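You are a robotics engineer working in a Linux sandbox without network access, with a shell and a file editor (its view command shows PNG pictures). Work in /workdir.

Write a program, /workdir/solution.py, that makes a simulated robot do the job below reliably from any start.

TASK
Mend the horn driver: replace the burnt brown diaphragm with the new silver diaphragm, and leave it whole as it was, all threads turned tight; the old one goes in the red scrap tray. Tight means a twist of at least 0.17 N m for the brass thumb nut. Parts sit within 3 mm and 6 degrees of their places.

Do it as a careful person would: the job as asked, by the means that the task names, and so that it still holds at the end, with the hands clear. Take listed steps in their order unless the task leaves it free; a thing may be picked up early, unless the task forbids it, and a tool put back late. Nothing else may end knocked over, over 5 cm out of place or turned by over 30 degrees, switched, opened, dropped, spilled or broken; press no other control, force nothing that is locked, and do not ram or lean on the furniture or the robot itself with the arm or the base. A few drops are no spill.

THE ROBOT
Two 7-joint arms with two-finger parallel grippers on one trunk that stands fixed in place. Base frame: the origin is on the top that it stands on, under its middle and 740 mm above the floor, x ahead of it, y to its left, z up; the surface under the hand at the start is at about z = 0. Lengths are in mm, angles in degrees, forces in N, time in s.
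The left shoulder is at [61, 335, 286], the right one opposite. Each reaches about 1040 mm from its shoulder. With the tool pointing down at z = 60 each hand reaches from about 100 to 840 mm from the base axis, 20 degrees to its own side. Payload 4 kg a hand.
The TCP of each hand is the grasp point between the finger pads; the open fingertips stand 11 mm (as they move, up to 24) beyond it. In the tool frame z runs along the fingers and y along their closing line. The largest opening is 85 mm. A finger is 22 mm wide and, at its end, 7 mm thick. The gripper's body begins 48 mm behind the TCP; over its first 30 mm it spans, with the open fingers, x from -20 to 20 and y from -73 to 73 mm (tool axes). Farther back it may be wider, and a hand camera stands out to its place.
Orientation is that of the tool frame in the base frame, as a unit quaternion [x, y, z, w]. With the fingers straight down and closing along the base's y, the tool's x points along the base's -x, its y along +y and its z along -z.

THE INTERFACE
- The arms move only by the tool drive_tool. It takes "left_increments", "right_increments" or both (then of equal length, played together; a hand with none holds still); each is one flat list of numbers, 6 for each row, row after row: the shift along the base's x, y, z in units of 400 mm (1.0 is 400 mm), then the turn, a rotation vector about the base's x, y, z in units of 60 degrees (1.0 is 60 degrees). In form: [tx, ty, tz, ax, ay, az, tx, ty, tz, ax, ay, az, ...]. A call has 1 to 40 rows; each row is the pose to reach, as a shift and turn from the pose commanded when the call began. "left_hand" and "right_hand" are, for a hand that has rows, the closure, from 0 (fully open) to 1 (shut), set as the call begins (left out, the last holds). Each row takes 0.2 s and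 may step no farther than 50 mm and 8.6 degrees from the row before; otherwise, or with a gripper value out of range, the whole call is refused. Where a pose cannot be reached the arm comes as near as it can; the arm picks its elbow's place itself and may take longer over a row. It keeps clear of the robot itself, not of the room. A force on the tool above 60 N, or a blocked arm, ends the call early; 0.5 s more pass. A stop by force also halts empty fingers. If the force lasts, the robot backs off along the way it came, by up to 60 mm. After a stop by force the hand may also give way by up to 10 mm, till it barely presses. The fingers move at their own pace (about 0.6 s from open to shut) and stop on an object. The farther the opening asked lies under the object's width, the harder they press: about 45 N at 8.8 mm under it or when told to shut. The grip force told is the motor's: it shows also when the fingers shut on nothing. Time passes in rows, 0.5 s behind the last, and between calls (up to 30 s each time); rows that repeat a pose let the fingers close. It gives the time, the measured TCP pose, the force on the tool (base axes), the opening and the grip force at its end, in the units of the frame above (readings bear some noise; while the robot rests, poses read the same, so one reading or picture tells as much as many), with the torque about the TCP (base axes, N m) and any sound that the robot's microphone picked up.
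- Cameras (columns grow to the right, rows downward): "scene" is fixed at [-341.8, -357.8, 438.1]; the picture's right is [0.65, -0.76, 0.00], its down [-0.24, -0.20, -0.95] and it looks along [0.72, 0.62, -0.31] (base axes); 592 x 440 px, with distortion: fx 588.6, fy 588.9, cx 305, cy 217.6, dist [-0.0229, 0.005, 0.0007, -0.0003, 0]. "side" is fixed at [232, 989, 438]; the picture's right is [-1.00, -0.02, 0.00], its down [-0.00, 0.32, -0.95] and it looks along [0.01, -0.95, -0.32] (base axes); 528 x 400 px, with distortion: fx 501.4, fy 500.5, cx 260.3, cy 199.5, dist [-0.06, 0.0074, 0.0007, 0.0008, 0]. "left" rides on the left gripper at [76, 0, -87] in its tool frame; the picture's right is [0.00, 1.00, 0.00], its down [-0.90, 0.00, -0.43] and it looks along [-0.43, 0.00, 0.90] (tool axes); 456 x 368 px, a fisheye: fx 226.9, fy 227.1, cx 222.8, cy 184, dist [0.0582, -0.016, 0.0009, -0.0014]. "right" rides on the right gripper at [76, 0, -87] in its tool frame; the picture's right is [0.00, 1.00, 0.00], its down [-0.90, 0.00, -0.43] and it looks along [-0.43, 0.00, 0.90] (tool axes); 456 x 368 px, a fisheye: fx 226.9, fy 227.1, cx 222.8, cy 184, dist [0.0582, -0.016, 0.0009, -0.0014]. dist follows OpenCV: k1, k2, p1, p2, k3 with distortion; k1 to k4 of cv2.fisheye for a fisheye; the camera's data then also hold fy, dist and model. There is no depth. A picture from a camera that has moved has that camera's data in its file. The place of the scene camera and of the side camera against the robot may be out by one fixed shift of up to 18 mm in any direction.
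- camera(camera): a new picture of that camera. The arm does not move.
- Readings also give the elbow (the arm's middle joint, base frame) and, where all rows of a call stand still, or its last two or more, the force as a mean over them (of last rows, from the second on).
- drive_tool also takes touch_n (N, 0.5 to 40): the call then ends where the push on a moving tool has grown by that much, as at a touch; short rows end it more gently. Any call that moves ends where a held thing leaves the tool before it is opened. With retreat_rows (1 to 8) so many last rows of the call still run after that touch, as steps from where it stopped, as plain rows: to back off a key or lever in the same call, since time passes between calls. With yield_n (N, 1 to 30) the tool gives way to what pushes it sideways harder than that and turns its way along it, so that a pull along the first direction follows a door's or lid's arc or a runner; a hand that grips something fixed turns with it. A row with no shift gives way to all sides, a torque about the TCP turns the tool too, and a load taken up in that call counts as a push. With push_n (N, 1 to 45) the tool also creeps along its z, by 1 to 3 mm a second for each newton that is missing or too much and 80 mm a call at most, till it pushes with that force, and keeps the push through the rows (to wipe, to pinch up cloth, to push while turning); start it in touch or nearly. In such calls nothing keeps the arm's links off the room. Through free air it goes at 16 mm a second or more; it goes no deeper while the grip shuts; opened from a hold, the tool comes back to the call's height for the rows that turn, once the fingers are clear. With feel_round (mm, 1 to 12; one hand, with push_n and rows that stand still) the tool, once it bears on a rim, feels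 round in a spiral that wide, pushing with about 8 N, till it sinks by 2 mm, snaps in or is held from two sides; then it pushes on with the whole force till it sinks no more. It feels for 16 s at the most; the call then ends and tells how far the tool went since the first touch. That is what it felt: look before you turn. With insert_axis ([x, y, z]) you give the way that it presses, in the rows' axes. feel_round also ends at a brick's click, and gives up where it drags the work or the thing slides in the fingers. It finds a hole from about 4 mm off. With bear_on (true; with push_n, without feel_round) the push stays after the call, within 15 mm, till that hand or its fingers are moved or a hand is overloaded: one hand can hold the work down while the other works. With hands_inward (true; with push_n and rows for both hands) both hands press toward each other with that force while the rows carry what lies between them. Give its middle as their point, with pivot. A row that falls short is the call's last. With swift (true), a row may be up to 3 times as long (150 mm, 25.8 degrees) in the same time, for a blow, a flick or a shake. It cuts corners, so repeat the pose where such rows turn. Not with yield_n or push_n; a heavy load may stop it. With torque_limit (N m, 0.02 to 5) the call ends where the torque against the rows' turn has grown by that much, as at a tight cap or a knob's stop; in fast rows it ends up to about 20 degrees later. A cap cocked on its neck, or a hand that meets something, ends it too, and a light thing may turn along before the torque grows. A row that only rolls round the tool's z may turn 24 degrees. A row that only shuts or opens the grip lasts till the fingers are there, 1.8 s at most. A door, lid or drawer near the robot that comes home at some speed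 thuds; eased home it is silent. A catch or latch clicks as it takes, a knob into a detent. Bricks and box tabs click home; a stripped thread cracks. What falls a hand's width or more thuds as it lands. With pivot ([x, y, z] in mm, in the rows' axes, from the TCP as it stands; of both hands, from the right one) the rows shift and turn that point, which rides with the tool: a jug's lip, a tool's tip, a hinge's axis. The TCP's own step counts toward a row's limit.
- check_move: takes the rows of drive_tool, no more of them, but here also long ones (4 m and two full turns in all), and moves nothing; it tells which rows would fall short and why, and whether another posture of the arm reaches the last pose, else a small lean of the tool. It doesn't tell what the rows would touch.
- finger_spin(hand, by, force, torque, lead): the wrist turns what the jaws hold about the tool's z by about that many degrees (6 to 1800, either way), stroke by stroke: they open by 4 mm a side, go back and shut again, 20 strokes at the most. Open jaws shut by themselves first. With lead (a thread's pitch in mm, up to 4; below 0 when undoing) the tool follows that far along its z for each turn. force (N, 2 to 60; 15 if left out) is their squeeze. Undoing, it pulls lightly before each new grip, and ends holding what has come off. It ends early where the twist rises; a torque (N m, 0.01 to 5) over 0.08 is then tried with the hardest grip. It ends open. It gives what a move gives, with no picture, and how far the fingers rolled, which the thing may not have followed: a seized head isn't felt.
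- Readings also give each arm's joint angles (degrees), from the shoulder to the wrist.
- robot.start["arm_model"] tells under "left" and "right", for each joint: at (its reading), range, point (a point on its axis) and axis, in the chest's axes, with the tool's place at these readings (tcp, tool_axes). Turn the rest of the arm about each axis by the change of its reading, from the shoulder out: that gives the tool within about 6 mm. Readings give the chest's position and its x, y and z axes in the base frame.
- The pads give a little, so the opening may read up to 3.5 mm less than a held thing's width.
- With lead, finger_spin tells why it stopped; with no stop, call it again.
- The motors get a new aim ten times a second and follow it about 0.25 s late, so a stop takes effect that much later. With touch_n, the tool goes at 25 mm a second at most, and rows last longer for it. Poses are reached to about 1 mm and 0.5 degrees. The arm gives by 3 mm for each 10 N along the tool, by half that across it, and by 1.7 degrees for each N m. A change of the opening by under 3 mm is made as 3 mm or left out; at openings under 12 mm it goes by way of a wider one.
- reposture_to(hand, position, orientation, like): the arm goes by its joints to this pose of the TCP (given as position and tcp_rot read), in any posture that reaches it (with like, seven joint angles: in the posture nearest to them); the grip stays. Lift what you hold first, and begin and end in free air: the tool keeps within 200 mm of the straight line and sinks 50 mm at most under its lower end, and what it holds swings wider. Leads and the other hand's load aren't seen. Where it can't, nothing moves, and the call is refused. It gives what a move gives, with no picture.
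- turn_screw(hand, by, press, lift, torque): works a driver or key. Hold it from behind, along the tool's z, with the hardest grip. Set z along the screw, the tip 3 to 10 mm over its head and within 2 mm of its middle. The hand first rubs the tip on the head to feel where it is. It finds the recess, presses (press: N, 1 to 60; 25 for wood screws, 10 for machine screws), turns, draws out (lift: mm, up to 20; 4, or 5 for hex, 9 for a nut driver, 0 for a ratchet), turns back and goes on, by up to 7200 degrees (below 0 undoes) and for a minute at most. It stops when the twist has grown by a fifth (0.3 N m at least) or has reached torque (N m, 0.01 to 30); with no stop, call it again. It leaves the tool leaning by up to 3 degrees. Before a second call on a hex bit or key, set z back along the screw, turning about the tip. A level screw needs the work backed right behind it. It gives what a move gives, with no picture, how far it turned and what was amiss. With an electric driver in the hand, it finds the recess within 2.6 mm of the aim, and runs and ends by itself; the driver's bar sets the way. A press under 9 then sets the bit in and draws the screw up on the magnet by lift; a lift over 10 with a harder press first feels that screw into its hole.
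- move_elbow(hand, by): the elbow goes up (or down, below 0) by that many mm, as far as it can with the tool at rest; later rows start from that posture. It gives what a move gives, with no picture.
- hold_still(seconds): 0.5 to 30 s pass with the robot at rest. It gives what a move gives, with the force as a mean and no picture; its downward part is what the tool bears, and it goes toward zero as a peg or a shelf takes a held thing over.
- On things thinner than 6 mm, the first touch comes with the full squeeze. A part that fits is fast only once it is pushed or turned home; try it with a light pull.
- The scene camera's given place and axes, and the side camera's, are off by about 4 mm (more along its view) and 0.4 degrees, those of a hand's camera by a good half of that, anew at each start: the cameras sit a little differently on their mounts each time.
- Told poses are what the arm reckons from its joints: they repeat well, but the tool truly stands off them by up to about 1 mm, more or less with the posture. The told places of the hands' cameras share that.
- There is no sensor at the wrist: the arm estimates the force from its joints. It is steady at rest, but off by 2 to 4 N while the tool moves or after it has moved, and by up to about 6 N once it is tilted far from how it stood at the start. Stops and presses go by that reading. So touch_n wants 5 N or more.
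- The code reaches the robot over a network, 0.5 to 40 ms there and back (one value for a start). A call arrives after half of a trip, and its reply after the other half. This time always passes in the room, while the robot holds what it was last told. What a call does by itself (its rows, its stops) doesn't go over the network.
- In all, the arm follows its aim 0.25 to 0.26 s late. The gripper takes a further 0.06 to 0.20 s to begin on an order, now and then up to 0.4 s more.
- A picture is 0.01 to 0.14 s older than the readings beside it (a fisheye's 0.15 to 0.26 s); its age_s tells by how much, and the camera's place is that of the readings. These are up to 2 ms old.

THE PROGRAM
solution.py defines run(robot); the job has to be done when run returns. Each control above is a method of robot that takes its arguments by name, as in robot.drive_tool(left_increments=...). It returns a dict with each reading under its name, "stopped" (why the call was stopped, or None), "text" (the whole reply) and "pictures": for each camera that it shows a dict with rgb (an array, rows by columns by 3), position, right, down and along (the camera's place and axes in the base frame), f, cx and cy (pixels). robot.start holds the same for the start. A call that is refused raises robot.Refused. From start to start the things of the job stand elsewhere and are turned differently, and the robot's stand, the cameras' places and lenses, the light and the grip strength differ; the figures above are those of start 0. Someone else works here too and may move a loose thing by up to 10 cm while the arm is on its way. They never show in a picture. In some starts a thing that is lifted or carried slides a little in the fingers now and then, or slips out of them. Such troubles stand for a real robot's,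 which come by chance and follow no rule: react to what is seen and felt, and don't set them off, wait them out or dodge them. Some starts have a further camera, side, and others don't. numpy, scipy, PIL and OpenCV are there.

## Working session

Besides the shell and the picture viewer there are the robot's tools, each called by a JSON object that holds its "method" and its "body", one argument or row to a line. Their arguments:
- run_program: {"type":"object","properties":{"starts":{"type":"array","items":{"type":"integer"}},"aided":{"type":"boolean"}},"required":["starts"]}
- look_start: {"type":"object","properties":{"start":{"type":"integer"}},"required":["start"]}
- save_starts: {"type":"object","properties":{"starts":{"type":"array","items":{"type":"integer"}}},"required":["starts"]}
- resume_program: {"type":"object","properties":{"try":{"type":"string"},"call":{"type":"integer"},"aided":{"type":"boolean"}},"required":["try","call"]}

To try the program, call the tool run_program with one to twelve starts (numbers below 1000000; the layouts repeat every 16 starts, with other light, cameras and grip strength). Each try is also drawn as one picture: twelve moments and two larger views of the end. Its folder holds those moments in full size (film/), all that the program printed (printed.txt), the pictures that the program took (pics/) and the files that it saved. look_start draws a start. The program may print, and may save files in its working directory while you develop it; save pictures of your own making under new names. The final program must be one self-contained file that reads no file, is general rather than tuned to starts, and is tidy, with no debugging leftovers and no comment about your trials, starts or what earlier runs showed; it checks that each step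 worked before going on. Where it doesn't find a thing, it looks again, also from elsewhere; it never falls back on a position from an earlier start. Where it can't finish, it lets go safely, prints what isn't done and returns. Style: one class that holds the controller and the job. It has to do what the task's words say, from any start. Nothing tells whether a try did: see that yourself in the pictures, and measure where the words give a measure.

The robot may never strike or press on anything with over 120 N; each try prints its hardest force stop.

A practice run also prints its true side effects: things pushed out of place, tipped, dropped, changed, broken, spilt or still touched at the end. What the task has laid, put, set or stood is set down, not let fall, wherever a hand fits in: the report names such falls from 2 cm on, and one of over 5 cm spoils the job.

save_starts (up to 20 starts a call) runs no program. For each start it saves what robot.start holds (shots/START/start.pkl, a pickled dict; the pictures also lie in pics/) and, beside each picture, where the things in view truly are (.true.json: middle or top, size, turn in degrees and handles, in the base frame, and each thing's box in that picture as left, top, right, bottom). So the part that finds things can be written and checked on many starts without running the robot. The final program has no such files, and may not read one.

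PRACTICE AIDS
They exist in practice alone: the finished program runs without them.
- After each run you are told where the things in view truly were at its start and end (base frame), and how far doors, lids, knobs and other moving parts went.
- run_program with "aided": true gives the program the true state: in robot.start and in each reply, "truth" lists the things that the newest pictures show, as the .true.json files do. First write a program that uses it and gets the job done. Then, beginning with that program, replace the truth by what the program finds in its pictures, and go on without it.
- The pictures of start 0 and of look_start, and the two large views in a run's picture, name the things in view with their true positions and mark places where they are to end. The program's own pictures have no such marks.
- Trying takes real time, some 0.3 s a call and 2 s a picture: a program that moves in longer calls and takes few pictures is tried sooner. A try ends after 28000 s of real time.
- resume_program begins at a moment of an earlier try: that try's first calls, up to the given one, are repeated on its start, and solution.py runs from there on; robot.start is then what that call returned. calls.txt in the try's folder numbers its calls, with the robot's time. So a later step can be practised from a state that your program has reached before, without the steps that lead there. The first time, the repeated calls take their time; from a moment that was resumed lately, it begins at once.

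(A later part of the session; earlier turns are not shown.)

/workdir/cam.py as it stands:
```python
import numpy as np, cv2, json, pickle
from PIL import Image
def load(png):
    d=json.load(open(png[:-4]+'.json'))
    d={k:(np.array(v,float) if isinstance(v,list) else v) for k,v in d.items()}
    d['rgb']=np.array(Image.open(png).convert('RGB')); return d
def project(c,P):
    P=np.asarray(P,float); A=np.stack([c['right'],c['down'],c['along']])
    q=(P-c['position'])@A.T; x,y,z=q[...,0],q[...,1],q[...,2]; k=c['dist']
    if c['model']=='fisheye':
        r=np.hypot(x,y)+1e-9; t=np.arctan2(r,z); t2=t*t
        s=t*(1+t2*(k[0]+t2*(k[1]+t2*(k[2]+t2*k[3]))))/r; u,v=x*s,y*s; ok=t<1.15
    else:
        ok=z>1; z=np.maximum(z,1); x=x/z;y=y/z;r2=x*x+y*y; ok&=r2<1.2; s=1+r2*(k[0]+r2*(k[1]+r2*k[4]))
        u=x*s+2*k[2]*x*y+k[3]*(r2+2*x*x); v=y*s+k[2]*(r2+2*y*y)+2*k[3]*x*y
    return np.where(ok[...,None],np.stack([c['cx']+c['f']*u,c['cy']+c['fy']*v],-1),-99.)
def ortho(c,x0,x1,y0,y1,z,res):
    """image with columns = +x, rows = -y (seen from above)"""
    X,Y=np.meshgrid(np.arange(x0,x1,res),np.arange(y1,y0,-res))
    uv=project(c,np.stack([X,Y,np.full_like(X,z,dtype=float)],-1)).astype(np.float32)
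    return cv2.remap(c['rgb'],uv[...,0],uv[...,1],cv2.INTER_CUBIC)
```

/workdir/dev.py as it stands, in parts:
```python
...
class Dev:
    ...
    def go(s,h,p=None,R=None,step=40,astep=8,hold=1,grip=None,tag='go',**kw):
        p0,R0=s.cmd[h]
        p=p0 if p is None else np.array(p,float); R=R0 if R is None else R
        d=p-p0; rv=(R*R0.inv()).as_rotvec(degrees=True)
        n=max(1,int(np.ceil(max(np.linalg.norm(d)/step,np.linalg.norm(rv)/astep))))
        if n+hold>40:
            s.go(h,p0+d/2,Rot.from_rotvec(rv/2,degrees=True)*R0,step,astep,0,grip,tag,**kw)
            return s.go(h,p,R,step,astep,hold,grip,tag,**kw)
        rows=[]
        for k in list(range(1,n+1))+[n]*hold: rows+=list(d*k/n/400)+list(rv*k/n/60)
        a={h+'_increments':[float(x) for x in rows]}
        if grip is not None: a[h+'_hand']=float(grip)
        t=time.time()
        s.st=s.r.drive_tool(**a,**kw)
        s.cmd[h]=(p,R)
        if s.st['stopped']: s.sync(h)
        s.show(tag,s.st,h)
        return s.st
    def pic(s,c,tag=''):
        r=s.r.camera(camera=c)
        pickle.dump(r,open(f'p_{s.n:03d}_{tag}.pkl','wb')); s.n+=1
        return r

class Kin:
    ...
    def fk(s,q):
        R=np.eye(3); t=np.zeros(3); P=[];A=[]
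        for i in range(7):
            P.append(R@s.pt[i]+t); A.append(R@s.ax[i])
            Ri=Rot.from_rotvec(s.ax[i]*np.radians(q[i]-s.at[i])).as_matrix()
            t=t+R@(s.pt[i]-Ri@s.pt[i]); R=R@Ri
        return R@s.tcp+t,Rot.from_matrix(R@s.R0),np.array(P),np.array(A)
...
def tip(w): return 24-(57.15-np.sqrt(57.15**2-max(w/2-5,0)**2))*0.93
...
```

View /tmp/m.png

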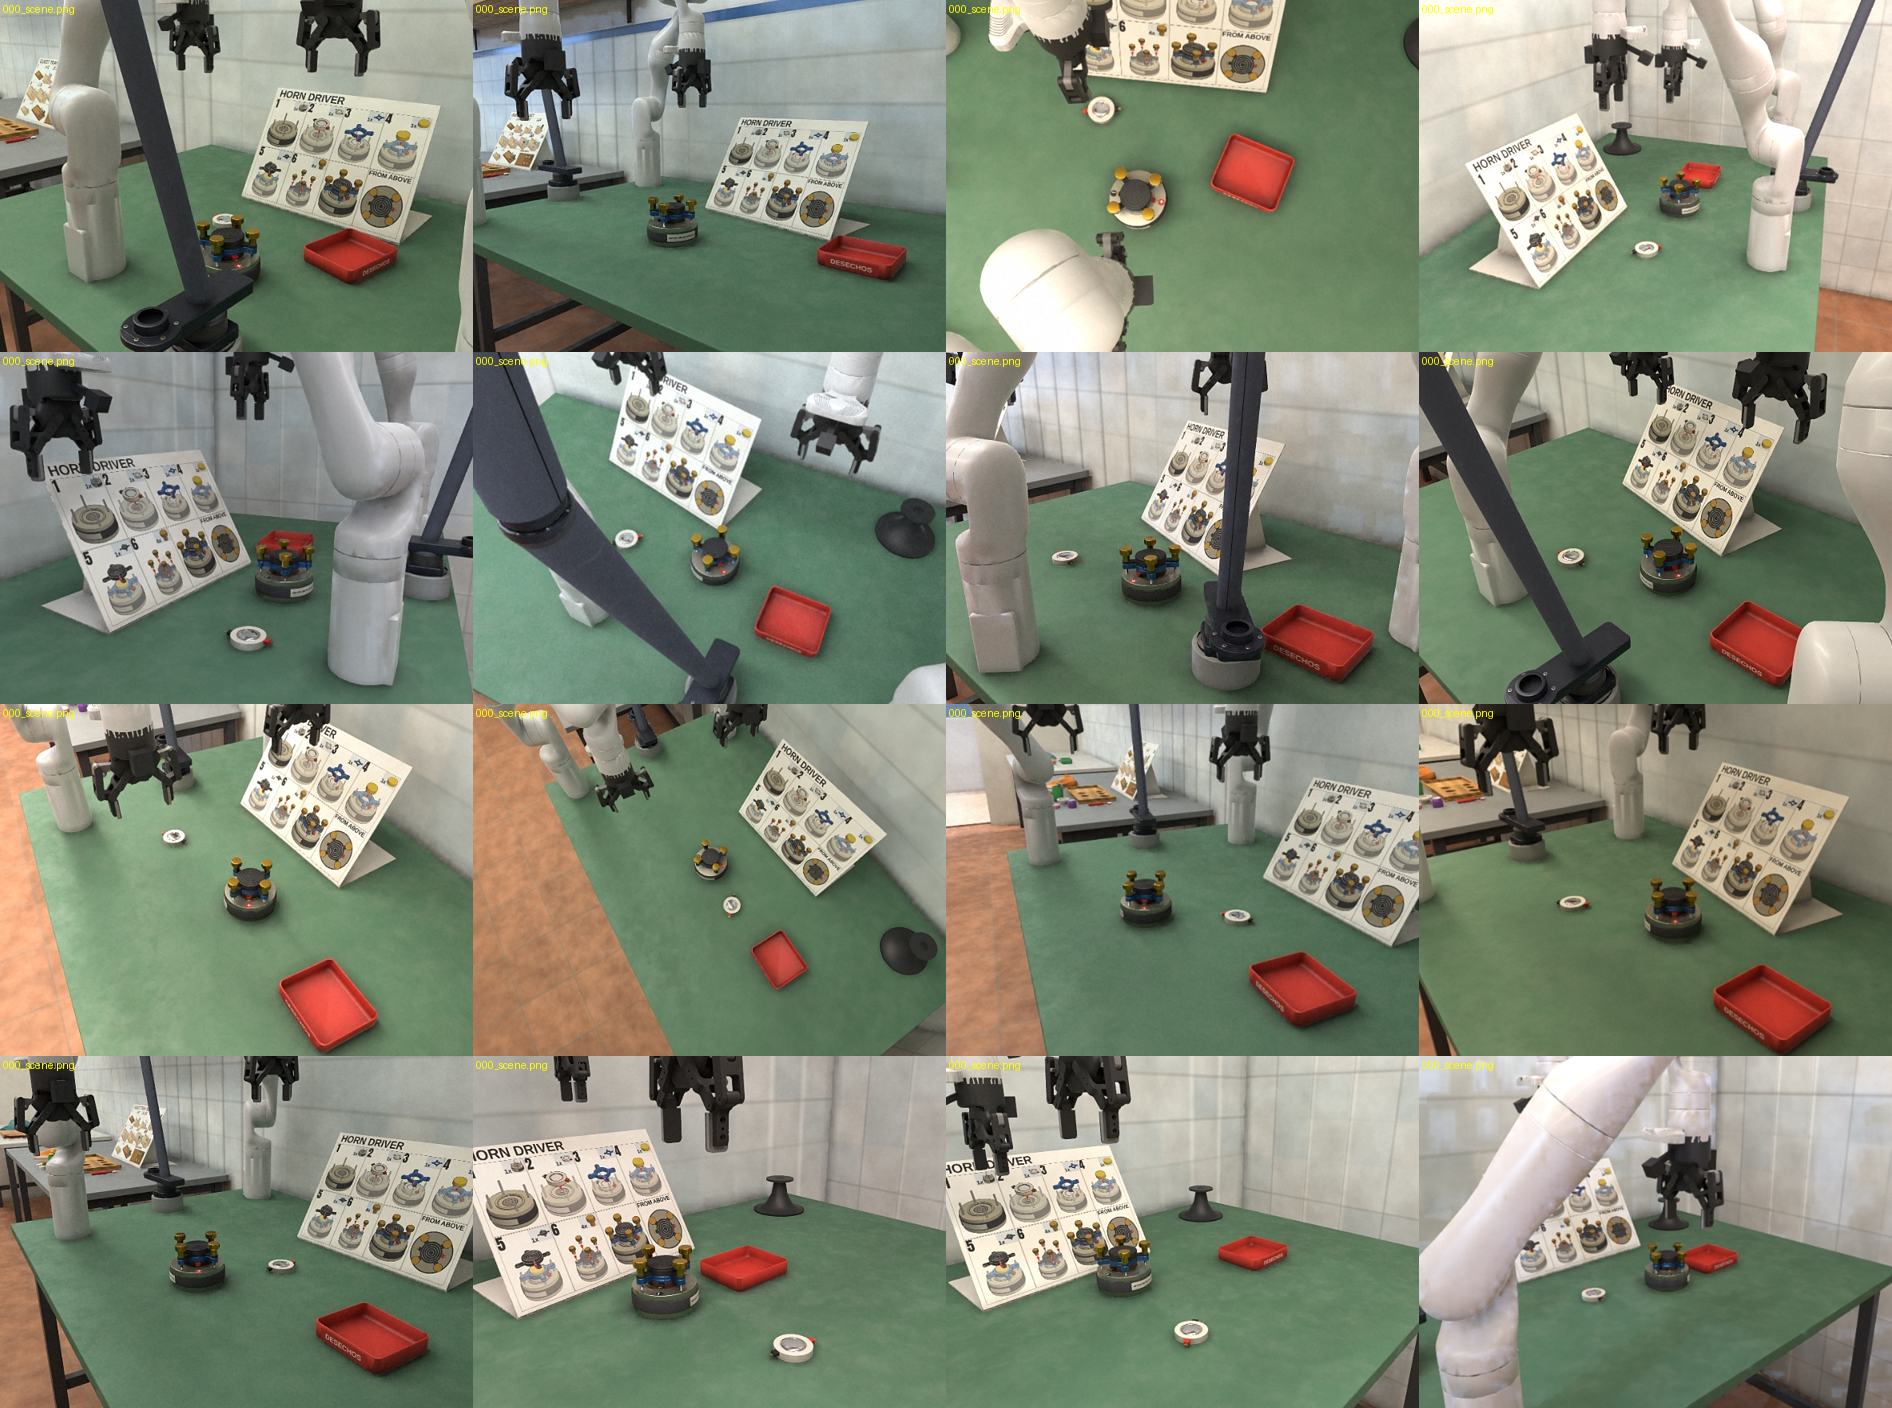

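```bash
cd /workdir; cat > t1.py <<'E'
import pickle,numpy as np,cv2
from dev import *
from cam import project
from PIL import Image
def hull(w):
    t=tip(w)
    B=[(-11,11,w/2+7,t,-12),(-14,14,w/2+20,-12,-25),(-20,20,w/2+32,-25,-48),(-20,20,73,-48,-95),(-45,45,45,-78,-310),(40,100,20,-72,-125)]
    return B
ims=[]
for s,c,h in((13,'scene','right'),(0,'side','left'),(15,'scene','right'),(3,'scene','left'),(1,'scene','right'),(8,'scene','right'),(6,'scene','left'),(0,'scene','right'),(4,'scene','left')):
    st=pickle.load(open(f'shots/{s}/start.pkl','rb')); p=st['pictures'][c]
    im=np.ascontiguousarray(p['rgb']).copy()
    P=np.array(st[h+'_position']);R=Rot.from_quat(st[h+'_tcp_rot'])
    def box(C,col):
        uv=project(p,C)
        for i in range(8):
            for b in(1,2,4):
                if not i&b and uv[i,0]>-90 and uv[i|b,0]>-90: cv2.line(im,tuple(uv[i].astype(int)),tuple(uv[i|b].astype(int)),col,1)
    for x0,x1,y,z0,z1 in hull(85):
        box(P+R.apply([[x,yy,z] for x in(x0,x1) for yy in(-y,y) for z in(z0,z1)]),(255,0,0))
    box(np.array([[x,y,z] for x in(-110,75) for y in(-50,50) for z in(0,130)]),(255,255,0))
    ims.append(cv2.resize(im,(592,440)))
Image.fromarray(np.vstack([np.hstack(ims[i:i+3]) for i in(0,3,6)])).save('/tmp/m.png')
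for s in range(32):
    st=pickle.load(open(f'shots/{s}/start.pkl','rb')); out=f'{s:2d} '
    for h,sg in(('left',1),('right',-1)):
        k=Kin(st,h); q0=np.array(st[h+'_joint angles']); q1=np.array([10,-10,0,60,0,100,0.])
        my=0;ey=0;mx=0
        for a in np.linspace(0,1,30):
            p,R,P,A=k.fk(q0+(q1-q0)*a)
            pts=p+R.apply([[100,20,-100],[100,-20,-100],[20,73,-60],[-20,73,-60],[20,-73,-60],[-20,-73,-60],[0,0,20]])
            y=(pts[:,1]*sg).max(); my=max(my,y); ey=max(ey,P[3,1]*sg); mx=max(mx,pts[:,0].max())
            if a==0: y0=y;e0=P[3,1]*sg
        out+=f'| {np.round(st[h+"_position"]).astype(int)} {np.round(q0[[0,1,2,6]]).astype(int)} hand {y0:.0f}>{my:.0f} elb {e0:.0f}>{ey:.0f} x{mx:.0f} '
    print(out)
E
python3 t1.py
```

```text
 0 | [437 458 328] [   7   13   34 -153] hand 531>531 elb 324>348 x521 | [374  43 357] [ 50  24   0 130] hand 30>353 elb 201>348 x492 
 1 | [436 145 308] [ -1  20 -38 142] hand 218>353 elb 339>348 x516 | [ 442 -316  287] [-50  41 -92 134] hand 390>390 elb 544>544 x528 
 2 | [449  99 304] [  9  24 -33 138] hand 172>353 elb 311>348 x526 | [ 495 -225  294] [-23  32 -61 142] hand 297>353 elb 423>423 x555 
 3 | [432 330 359] [120 -34  82 143] hand 402>428 elb 521>528 x465 | [375 -34 292] [ 39  18  -6 135] hand 107>353 elb 252>348 x492 
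 4 | [505 417 261] [  26   29   58 -144] hand 491>491 elb 246>348 x578 | [376  18 346] [ 48  22   0 132] hand 55>353 elb 218>348 x491 
 5 | [395 374 363] [108 -37  71 144] hand 447>460 elb 561>561 x428 | [373 -52 343] [ 34  15 -10 136] hand 125>353 elb 273>348 x479 
 6 | [449 438 350] [  36   23   77 -139] hand 511>511 elb 238>348 x533 | [373 -52 334] [ 35  15  -9 136] hand 126>353 elb 272>348 x481 
 7 | [504 374 284] [  31   26   56 -153] hand 447>447 elb 239>348 x570 | [374 -40 347] [ 40  16  -3 136] hand 113>353 elb 259>348 x481 
 8 | [446 114 286] [  8  22 -31 140] hand 188>353 elb 314>348 x527 | [ 488 -239  272] [-20  27 -49 149] hand 312>353 elb 402>402 x555 
 9 | [430 162 345] [  4  15 -26 149] hand 236>353 elb 328>348 x502 | [ 426 -174  264] [-12  21 -48 140] hand 247>353 elb 368>368 x520 
10 | [435 148 285] [ -2  20 -38 142] hand 221>353 elb 341>348 x520 | [ 366 -278  356] [116 -30  70 132] hand 351>372 elb 514>516 x422 
11 | [421 182 329] [-22  21 -62 139] hand 255>353 elb 391>391 x505 | [ 487 -242  321] [-22  25 -51 151] hand 315>353 elb 401>401 x545 
12 | [459  36 364] [ 30  26 -10 140] hand 109>353 elb 242>348 x527 | [ 398 -438  285] [  29   11   56 -150] hand 510>510 elb 296>348 x509 
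13 | [480 403 345] [  35   25   71 -146] hand 475>475 elb 231>348 x549 | [ 448 -103  314] [ 10  22 -31 139] hand 176>353 elb 310>348 x523 
14 | [430 163 268] [ -5  20 -40 142] hand 236>353 elb 349>349 x521 | [ 438 -139  341] [ -2  20 -42 141] hand 213>353 elb 343>348 x511 
15 | [440 134 348] [  5  19 -32 143] hand 207>353 elb 326>348 x510 | [ 471 -272  260] [-38  38 -79 135] hand 346>353 elb 497>497 x548 
16 | [430 456 338] [  24   15   56 -147] hand 529>529 elb 293>348 x519 | [371  64 300] [ 52  27   2 129] hand 9>353 elb 181>348 x504 
17 | [369  76 349] [ 28  13 -14 137] hand 149>353 elb 291>348 x473 | [ 462 -287  275] [-42  42 -87 132] hand 360>360 elb 523>523 x540 
18 | [436 144 279] [ -2  21 -40 140] hand 217>353 elb 342>348 x523 | [ 478 -259  346] [-33  30 -72 143] hand 332>353 elb 451>451 x538 
19 | [502 376 289] [  31   26   56 -153] hand 448>448 elb 241>348 x568 | [370 -70 352] [  6  18 -46 127] hand 143>353 elb 323>348 x475 
20 | [414 353 358] [115 -38  74 141] hand 427>448 elb 553>556 x445 | [373 -51 290] [ 34  17 -10 136] hand 124>353 elb 267>348 x490 
21 | [417 349 313] [114 -34  83 145] hand 422>442 elb 533>535 x462 | [376   7 277] [ 46  22  -1 133] hand 66>353 elb 218>348 x502 
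22 | [452 419 312] [  15   14   37 -158] hand 492>492 elb 308>348 x531 | [376  -5 355] [ 46  19   0 134] hand 78>353 elb 234>348 x486 
23 | [445 313 291] [-49  35 -85 140] hand 386>386 elb 517>517 x530 | [374 -39 340] [ 38  16  -6 136] hand 112>353 elb 262>348 x482 
24 | [366  89 361] [ 21  12 -22 138] hand 162>353 elb 306>348 x468 | [ 423 -181  330] [ -9  15 -41 147] hand 254>353 elb 353>353 x502 
25 | [344 151 358] [  7   4 -27 146] hand 223>353 elb 332>348 x451 | [ 436 -145  306] [ -2  20 -39 141] hand 218>353 elb 342>348 x516 
26 | [449 100 283] [ 10  24 -31 138] hand 173>353 elb 308>348 x531 | [ 484 -326  254] [-42  34 -69 148] hand 399>399 elb 493>493 x559 
27 | [495 227 256] [-23  33 -59 141] hand 300>353 elb 424>424 x563 | [ 432 -157  274] [ -4  21 -40 141] hand 230>353 elb 348>348 x521 
28 | [457  47 363] [ 28  25 -13 140] hand 119>353 elb 252>348 x524 | [ 436 -451  330] [  30   18   65 -144] hand 524>524 elb 272>348 x526 
29 | [516 409 263] [  25   30   56 -147] hand 482>482 elb 248>348 x584 | [369 -74 323] [ 29  13 -13 137] hand 147>353 elb 288>348 x478 
30 | [420 185 332] [ -7  14 -37 150] hand 258>353 elb 348>348 x499 | [ 436 -146  359] [  3  17 -33 145] hand 219>353 elb 331>348 x505 
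31 | [409 209 352] [-35  24 -79 136] hand 282>353 elb 433>433 x497 | [ 474 -266  329] [-35  30 -72 144] hand 338>353 elb 457>457 x538 
```

View /tmp/m.png

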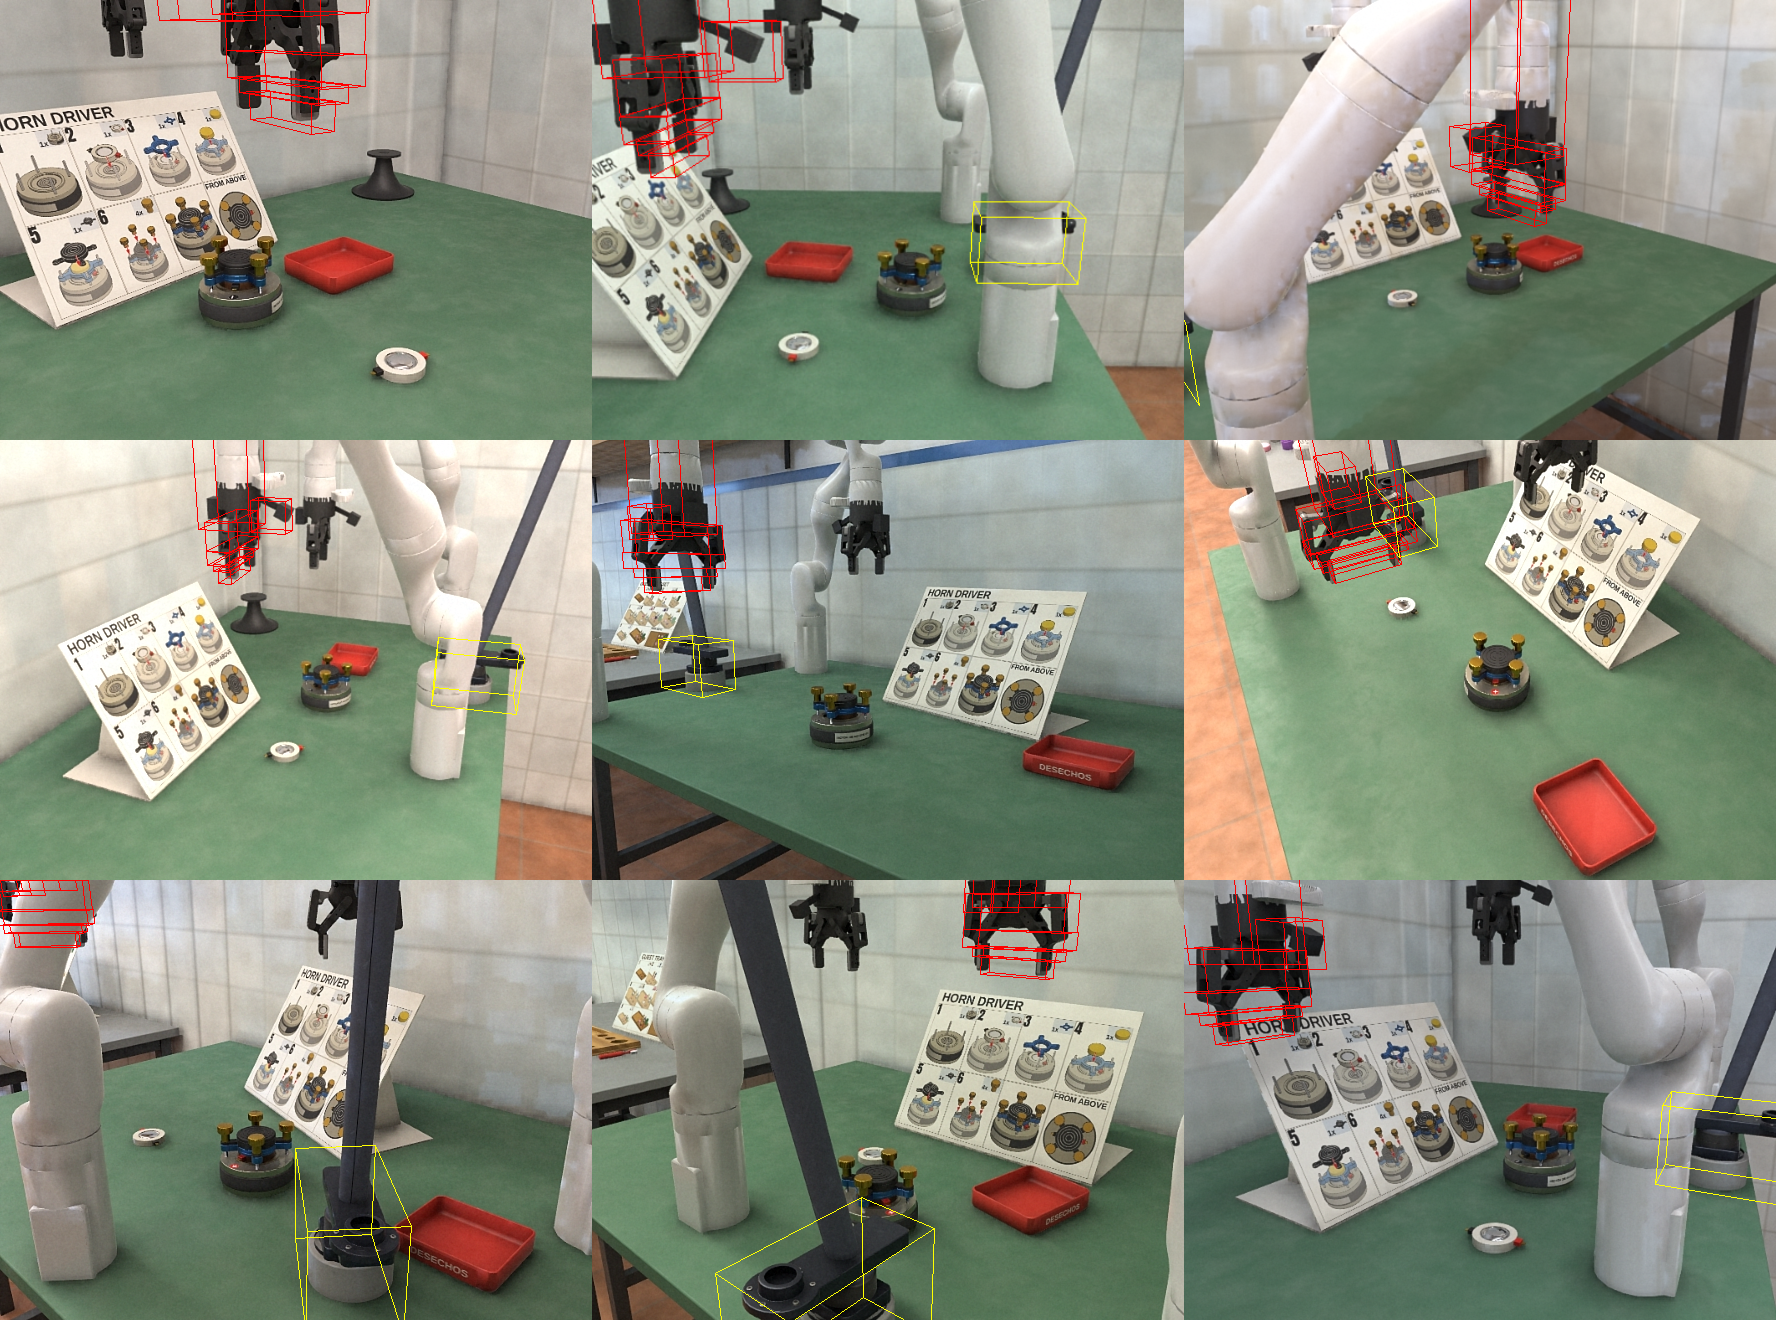

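```bash
cd /workdir; cat > solution.py <<'E'
import sys,os,time,pickle
sys.path.insert(0,'/workdir')
from dev import *
import json
def aim(heading,tilt=0.):
    return Rot.from_euler('ZY',[heading+180,180+tilt],degrees=True)
class M:
    def __init__(s,robot):
        s.r=robot; s.now=robot.start; s.n=0; s.log=[]; s.kin={h:Kin(robot.start,h) for h in('left','right')}
        s.T={t['name']:t for t in robot.start['truth']}
    def pose(s,h): return np.array(s.now[h+'_position']),Rot.from_quat(s.now[h+'_tcp_rot'])
    def rec(s,tag,h,goal=None): s.log.append((tag,h,goal,{k:v for k,v in s.now.items() if k not in('pictures','truth')}))
    def go(s,h,p,R=None,step=30,hold=1,**kw):
        p0,R0=s.pose(h); R=R or R0
        d=np.array(p)-p0; rv=(R*R0.inv()).as_rotvec(degrees=True)
        n=max(1,int(np.ceil(max(np.linalg.norm(d)/step,np.linalg.norm(rv)/8))))
        rows=[float(x) for k in list(range(1,n+1))+[n]*hold for x in np.r_[d*k/n/400,rv*k/n/60]]
        s.now=s.r.drive_tool(**{h+'_increments':rows},**kw); s.rec('go',h,(np.array(p),R.as_quat()))
        if s.now['stopped'] or np.linalg.norm(s.pose(h)[0]-p)>4: print('short',h,np.round(p),s.pose(h)[0],s.now['stopped'])
    def roll(s,h,deg):
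        p0,R0=s.pose(h); z=R0.apply([0,0,1]); n=int(np.ceil(abs(deg)/20))
        rows=[float(x) for k in range(1,n+1) for x in np.r_[np.array([.3,.2,.4])*k/n/400,z*deg*k/n/60]]
        try: s.now=s.r.drive_tool(**{h+'_increments':rows}); s.rec('roll',h,deg)
        except s.r.Refused as e: print('refused roll',e)
    def post(s,h,q):
        p,R,_,_=s.kin[h].fk(q)
        try:
            s.now=s.r.reposture_to(hand=h,position=[float(x) for x in p],orientation=[float(x) for x in R.as_quat()],like=[float(x) for x in q]); s.rec('post',h,q)
            if s.now['stopped'] or np.abs(np.array(s.now[h+'_joint angles'])-q).max()>8: print('post',h,q,s.now[h+'_joint angles'],s.now['stopped'])
            return True
        except s.r.Refused as e: print('refused',h,q,e)
    def pic(s,h,tag):
        r=s.r.camera(camera=h); r['now']={k:v for k,v in s.now.items() if k not in('pictures','truth')}
        for t in r['truth']: s.T[t['name']]=t
        pickle.dump(r,open(f'p_{s.n:03d}_{tag}.pkl','wb')); s.n+=1
    def az(s,h,p):
        return np.degrees(np.arctan2(p[1]-(333 if h=='left' else -333),p[0]-60))
PARK=[10,-10,0,60,0,100,0]
def run(robot):
    s=M(robot); t0=time.time()
    for h in('left','right'):
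        p=s.pose(h)[0]; s.go(h,[p[0],p[1],400])
    for h in('left','right'): s.post(h,PARK)
    for h in('left','right'):
        for q in(PARK,[15,-15,0,85,0,110,0],[60,-15,0,85,0,110,0],[45,5,0,60,0,95,0],[25,15,0,55,0,80,0],[90,-15,0,85,0,110,0]):
            if s.post(h,q): s.now=robot.hold_still(seconds=0.5); s.pic(h,'survey')
        s.post(h,PARK)
    print('survey',round(time.time()-t0))
    D=np.array(s.T['horn driver magnet']['centre'][:2])
    h='right' if np.hypot(D[0]-60,D[1]+333)<668 else 'left'
    a=s.az(h,D)
    def view(c,head,H,tag,off=(0,0)):
        R=aim(head); p=np.r_[c,H]-R.apply([76+off[0],off[1],-87]); s.go(h,p,R); s.go(h,p,R); s.go(h,p,R); s.pic(h,tag)
    s.post(h,[abs(a),10,0,80,0,90,0])
    s.go(h,np.r_[D-76*uv(a),330],aim(a)); s.pic(h,'high')
    for rel,H,off in((0,240,(0,0)),(-55,300,(30,0)),(-110,230,(0,0)),(0,320,(20,40)),(110,230,(20,0)),(55,300,(0,-30)),(0,230,(50,0))):
        view(D,a+rel,H,'calib',off)
    s.go(h,np.r_[D,170],aim(a)); s.now=robot.move_elbow(hand=h,by=200); s.rec('elbow',h)
    for d in(-40,-40,-40,240,-240,240,-240,240,-40,-40,-40): s.roll(h,d)
    s.now=robot.move_elbow(hand=h,by=200); s.rec('elbow',h)
    N=np.array(s.T['new silver diaphragm']['centre'][:2])
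    if np.hypot(*(N-[60,333 if h=='left' else -333]))<785:
        view(N,s.az(h,N),240,'new'); view(N,s.az(h,N),150,'new',(10,0)); view(N,s.az(h,N),240,'new',(40,0))
    pickle.dump(s.log,open('log.pkl','wb'))
    print('all',round(time.time()-t0),s.now['time_s'])
E
python3 -c "
import solution as s,numpy as np
print(s.aim(180).as_quat(), np.round(s.aim(0,30).as_matrix(),2), np.round(s.aim(90,30).as_matrix(),2))"
```

```text
[-1.22464680e-16 -1.00000000e+00  7.49879891e-33 -6.12323400e-17] [[ 0.87 -0.    0.5 ]
 [-0.   -1.   -0.  ]
 [ 0.5   0.   -0.87]] [[ 0.    1.    0.  ]
 [ 0.87 -0.    0.5 ]
 [ 0.5   0.   -0.87]]
```

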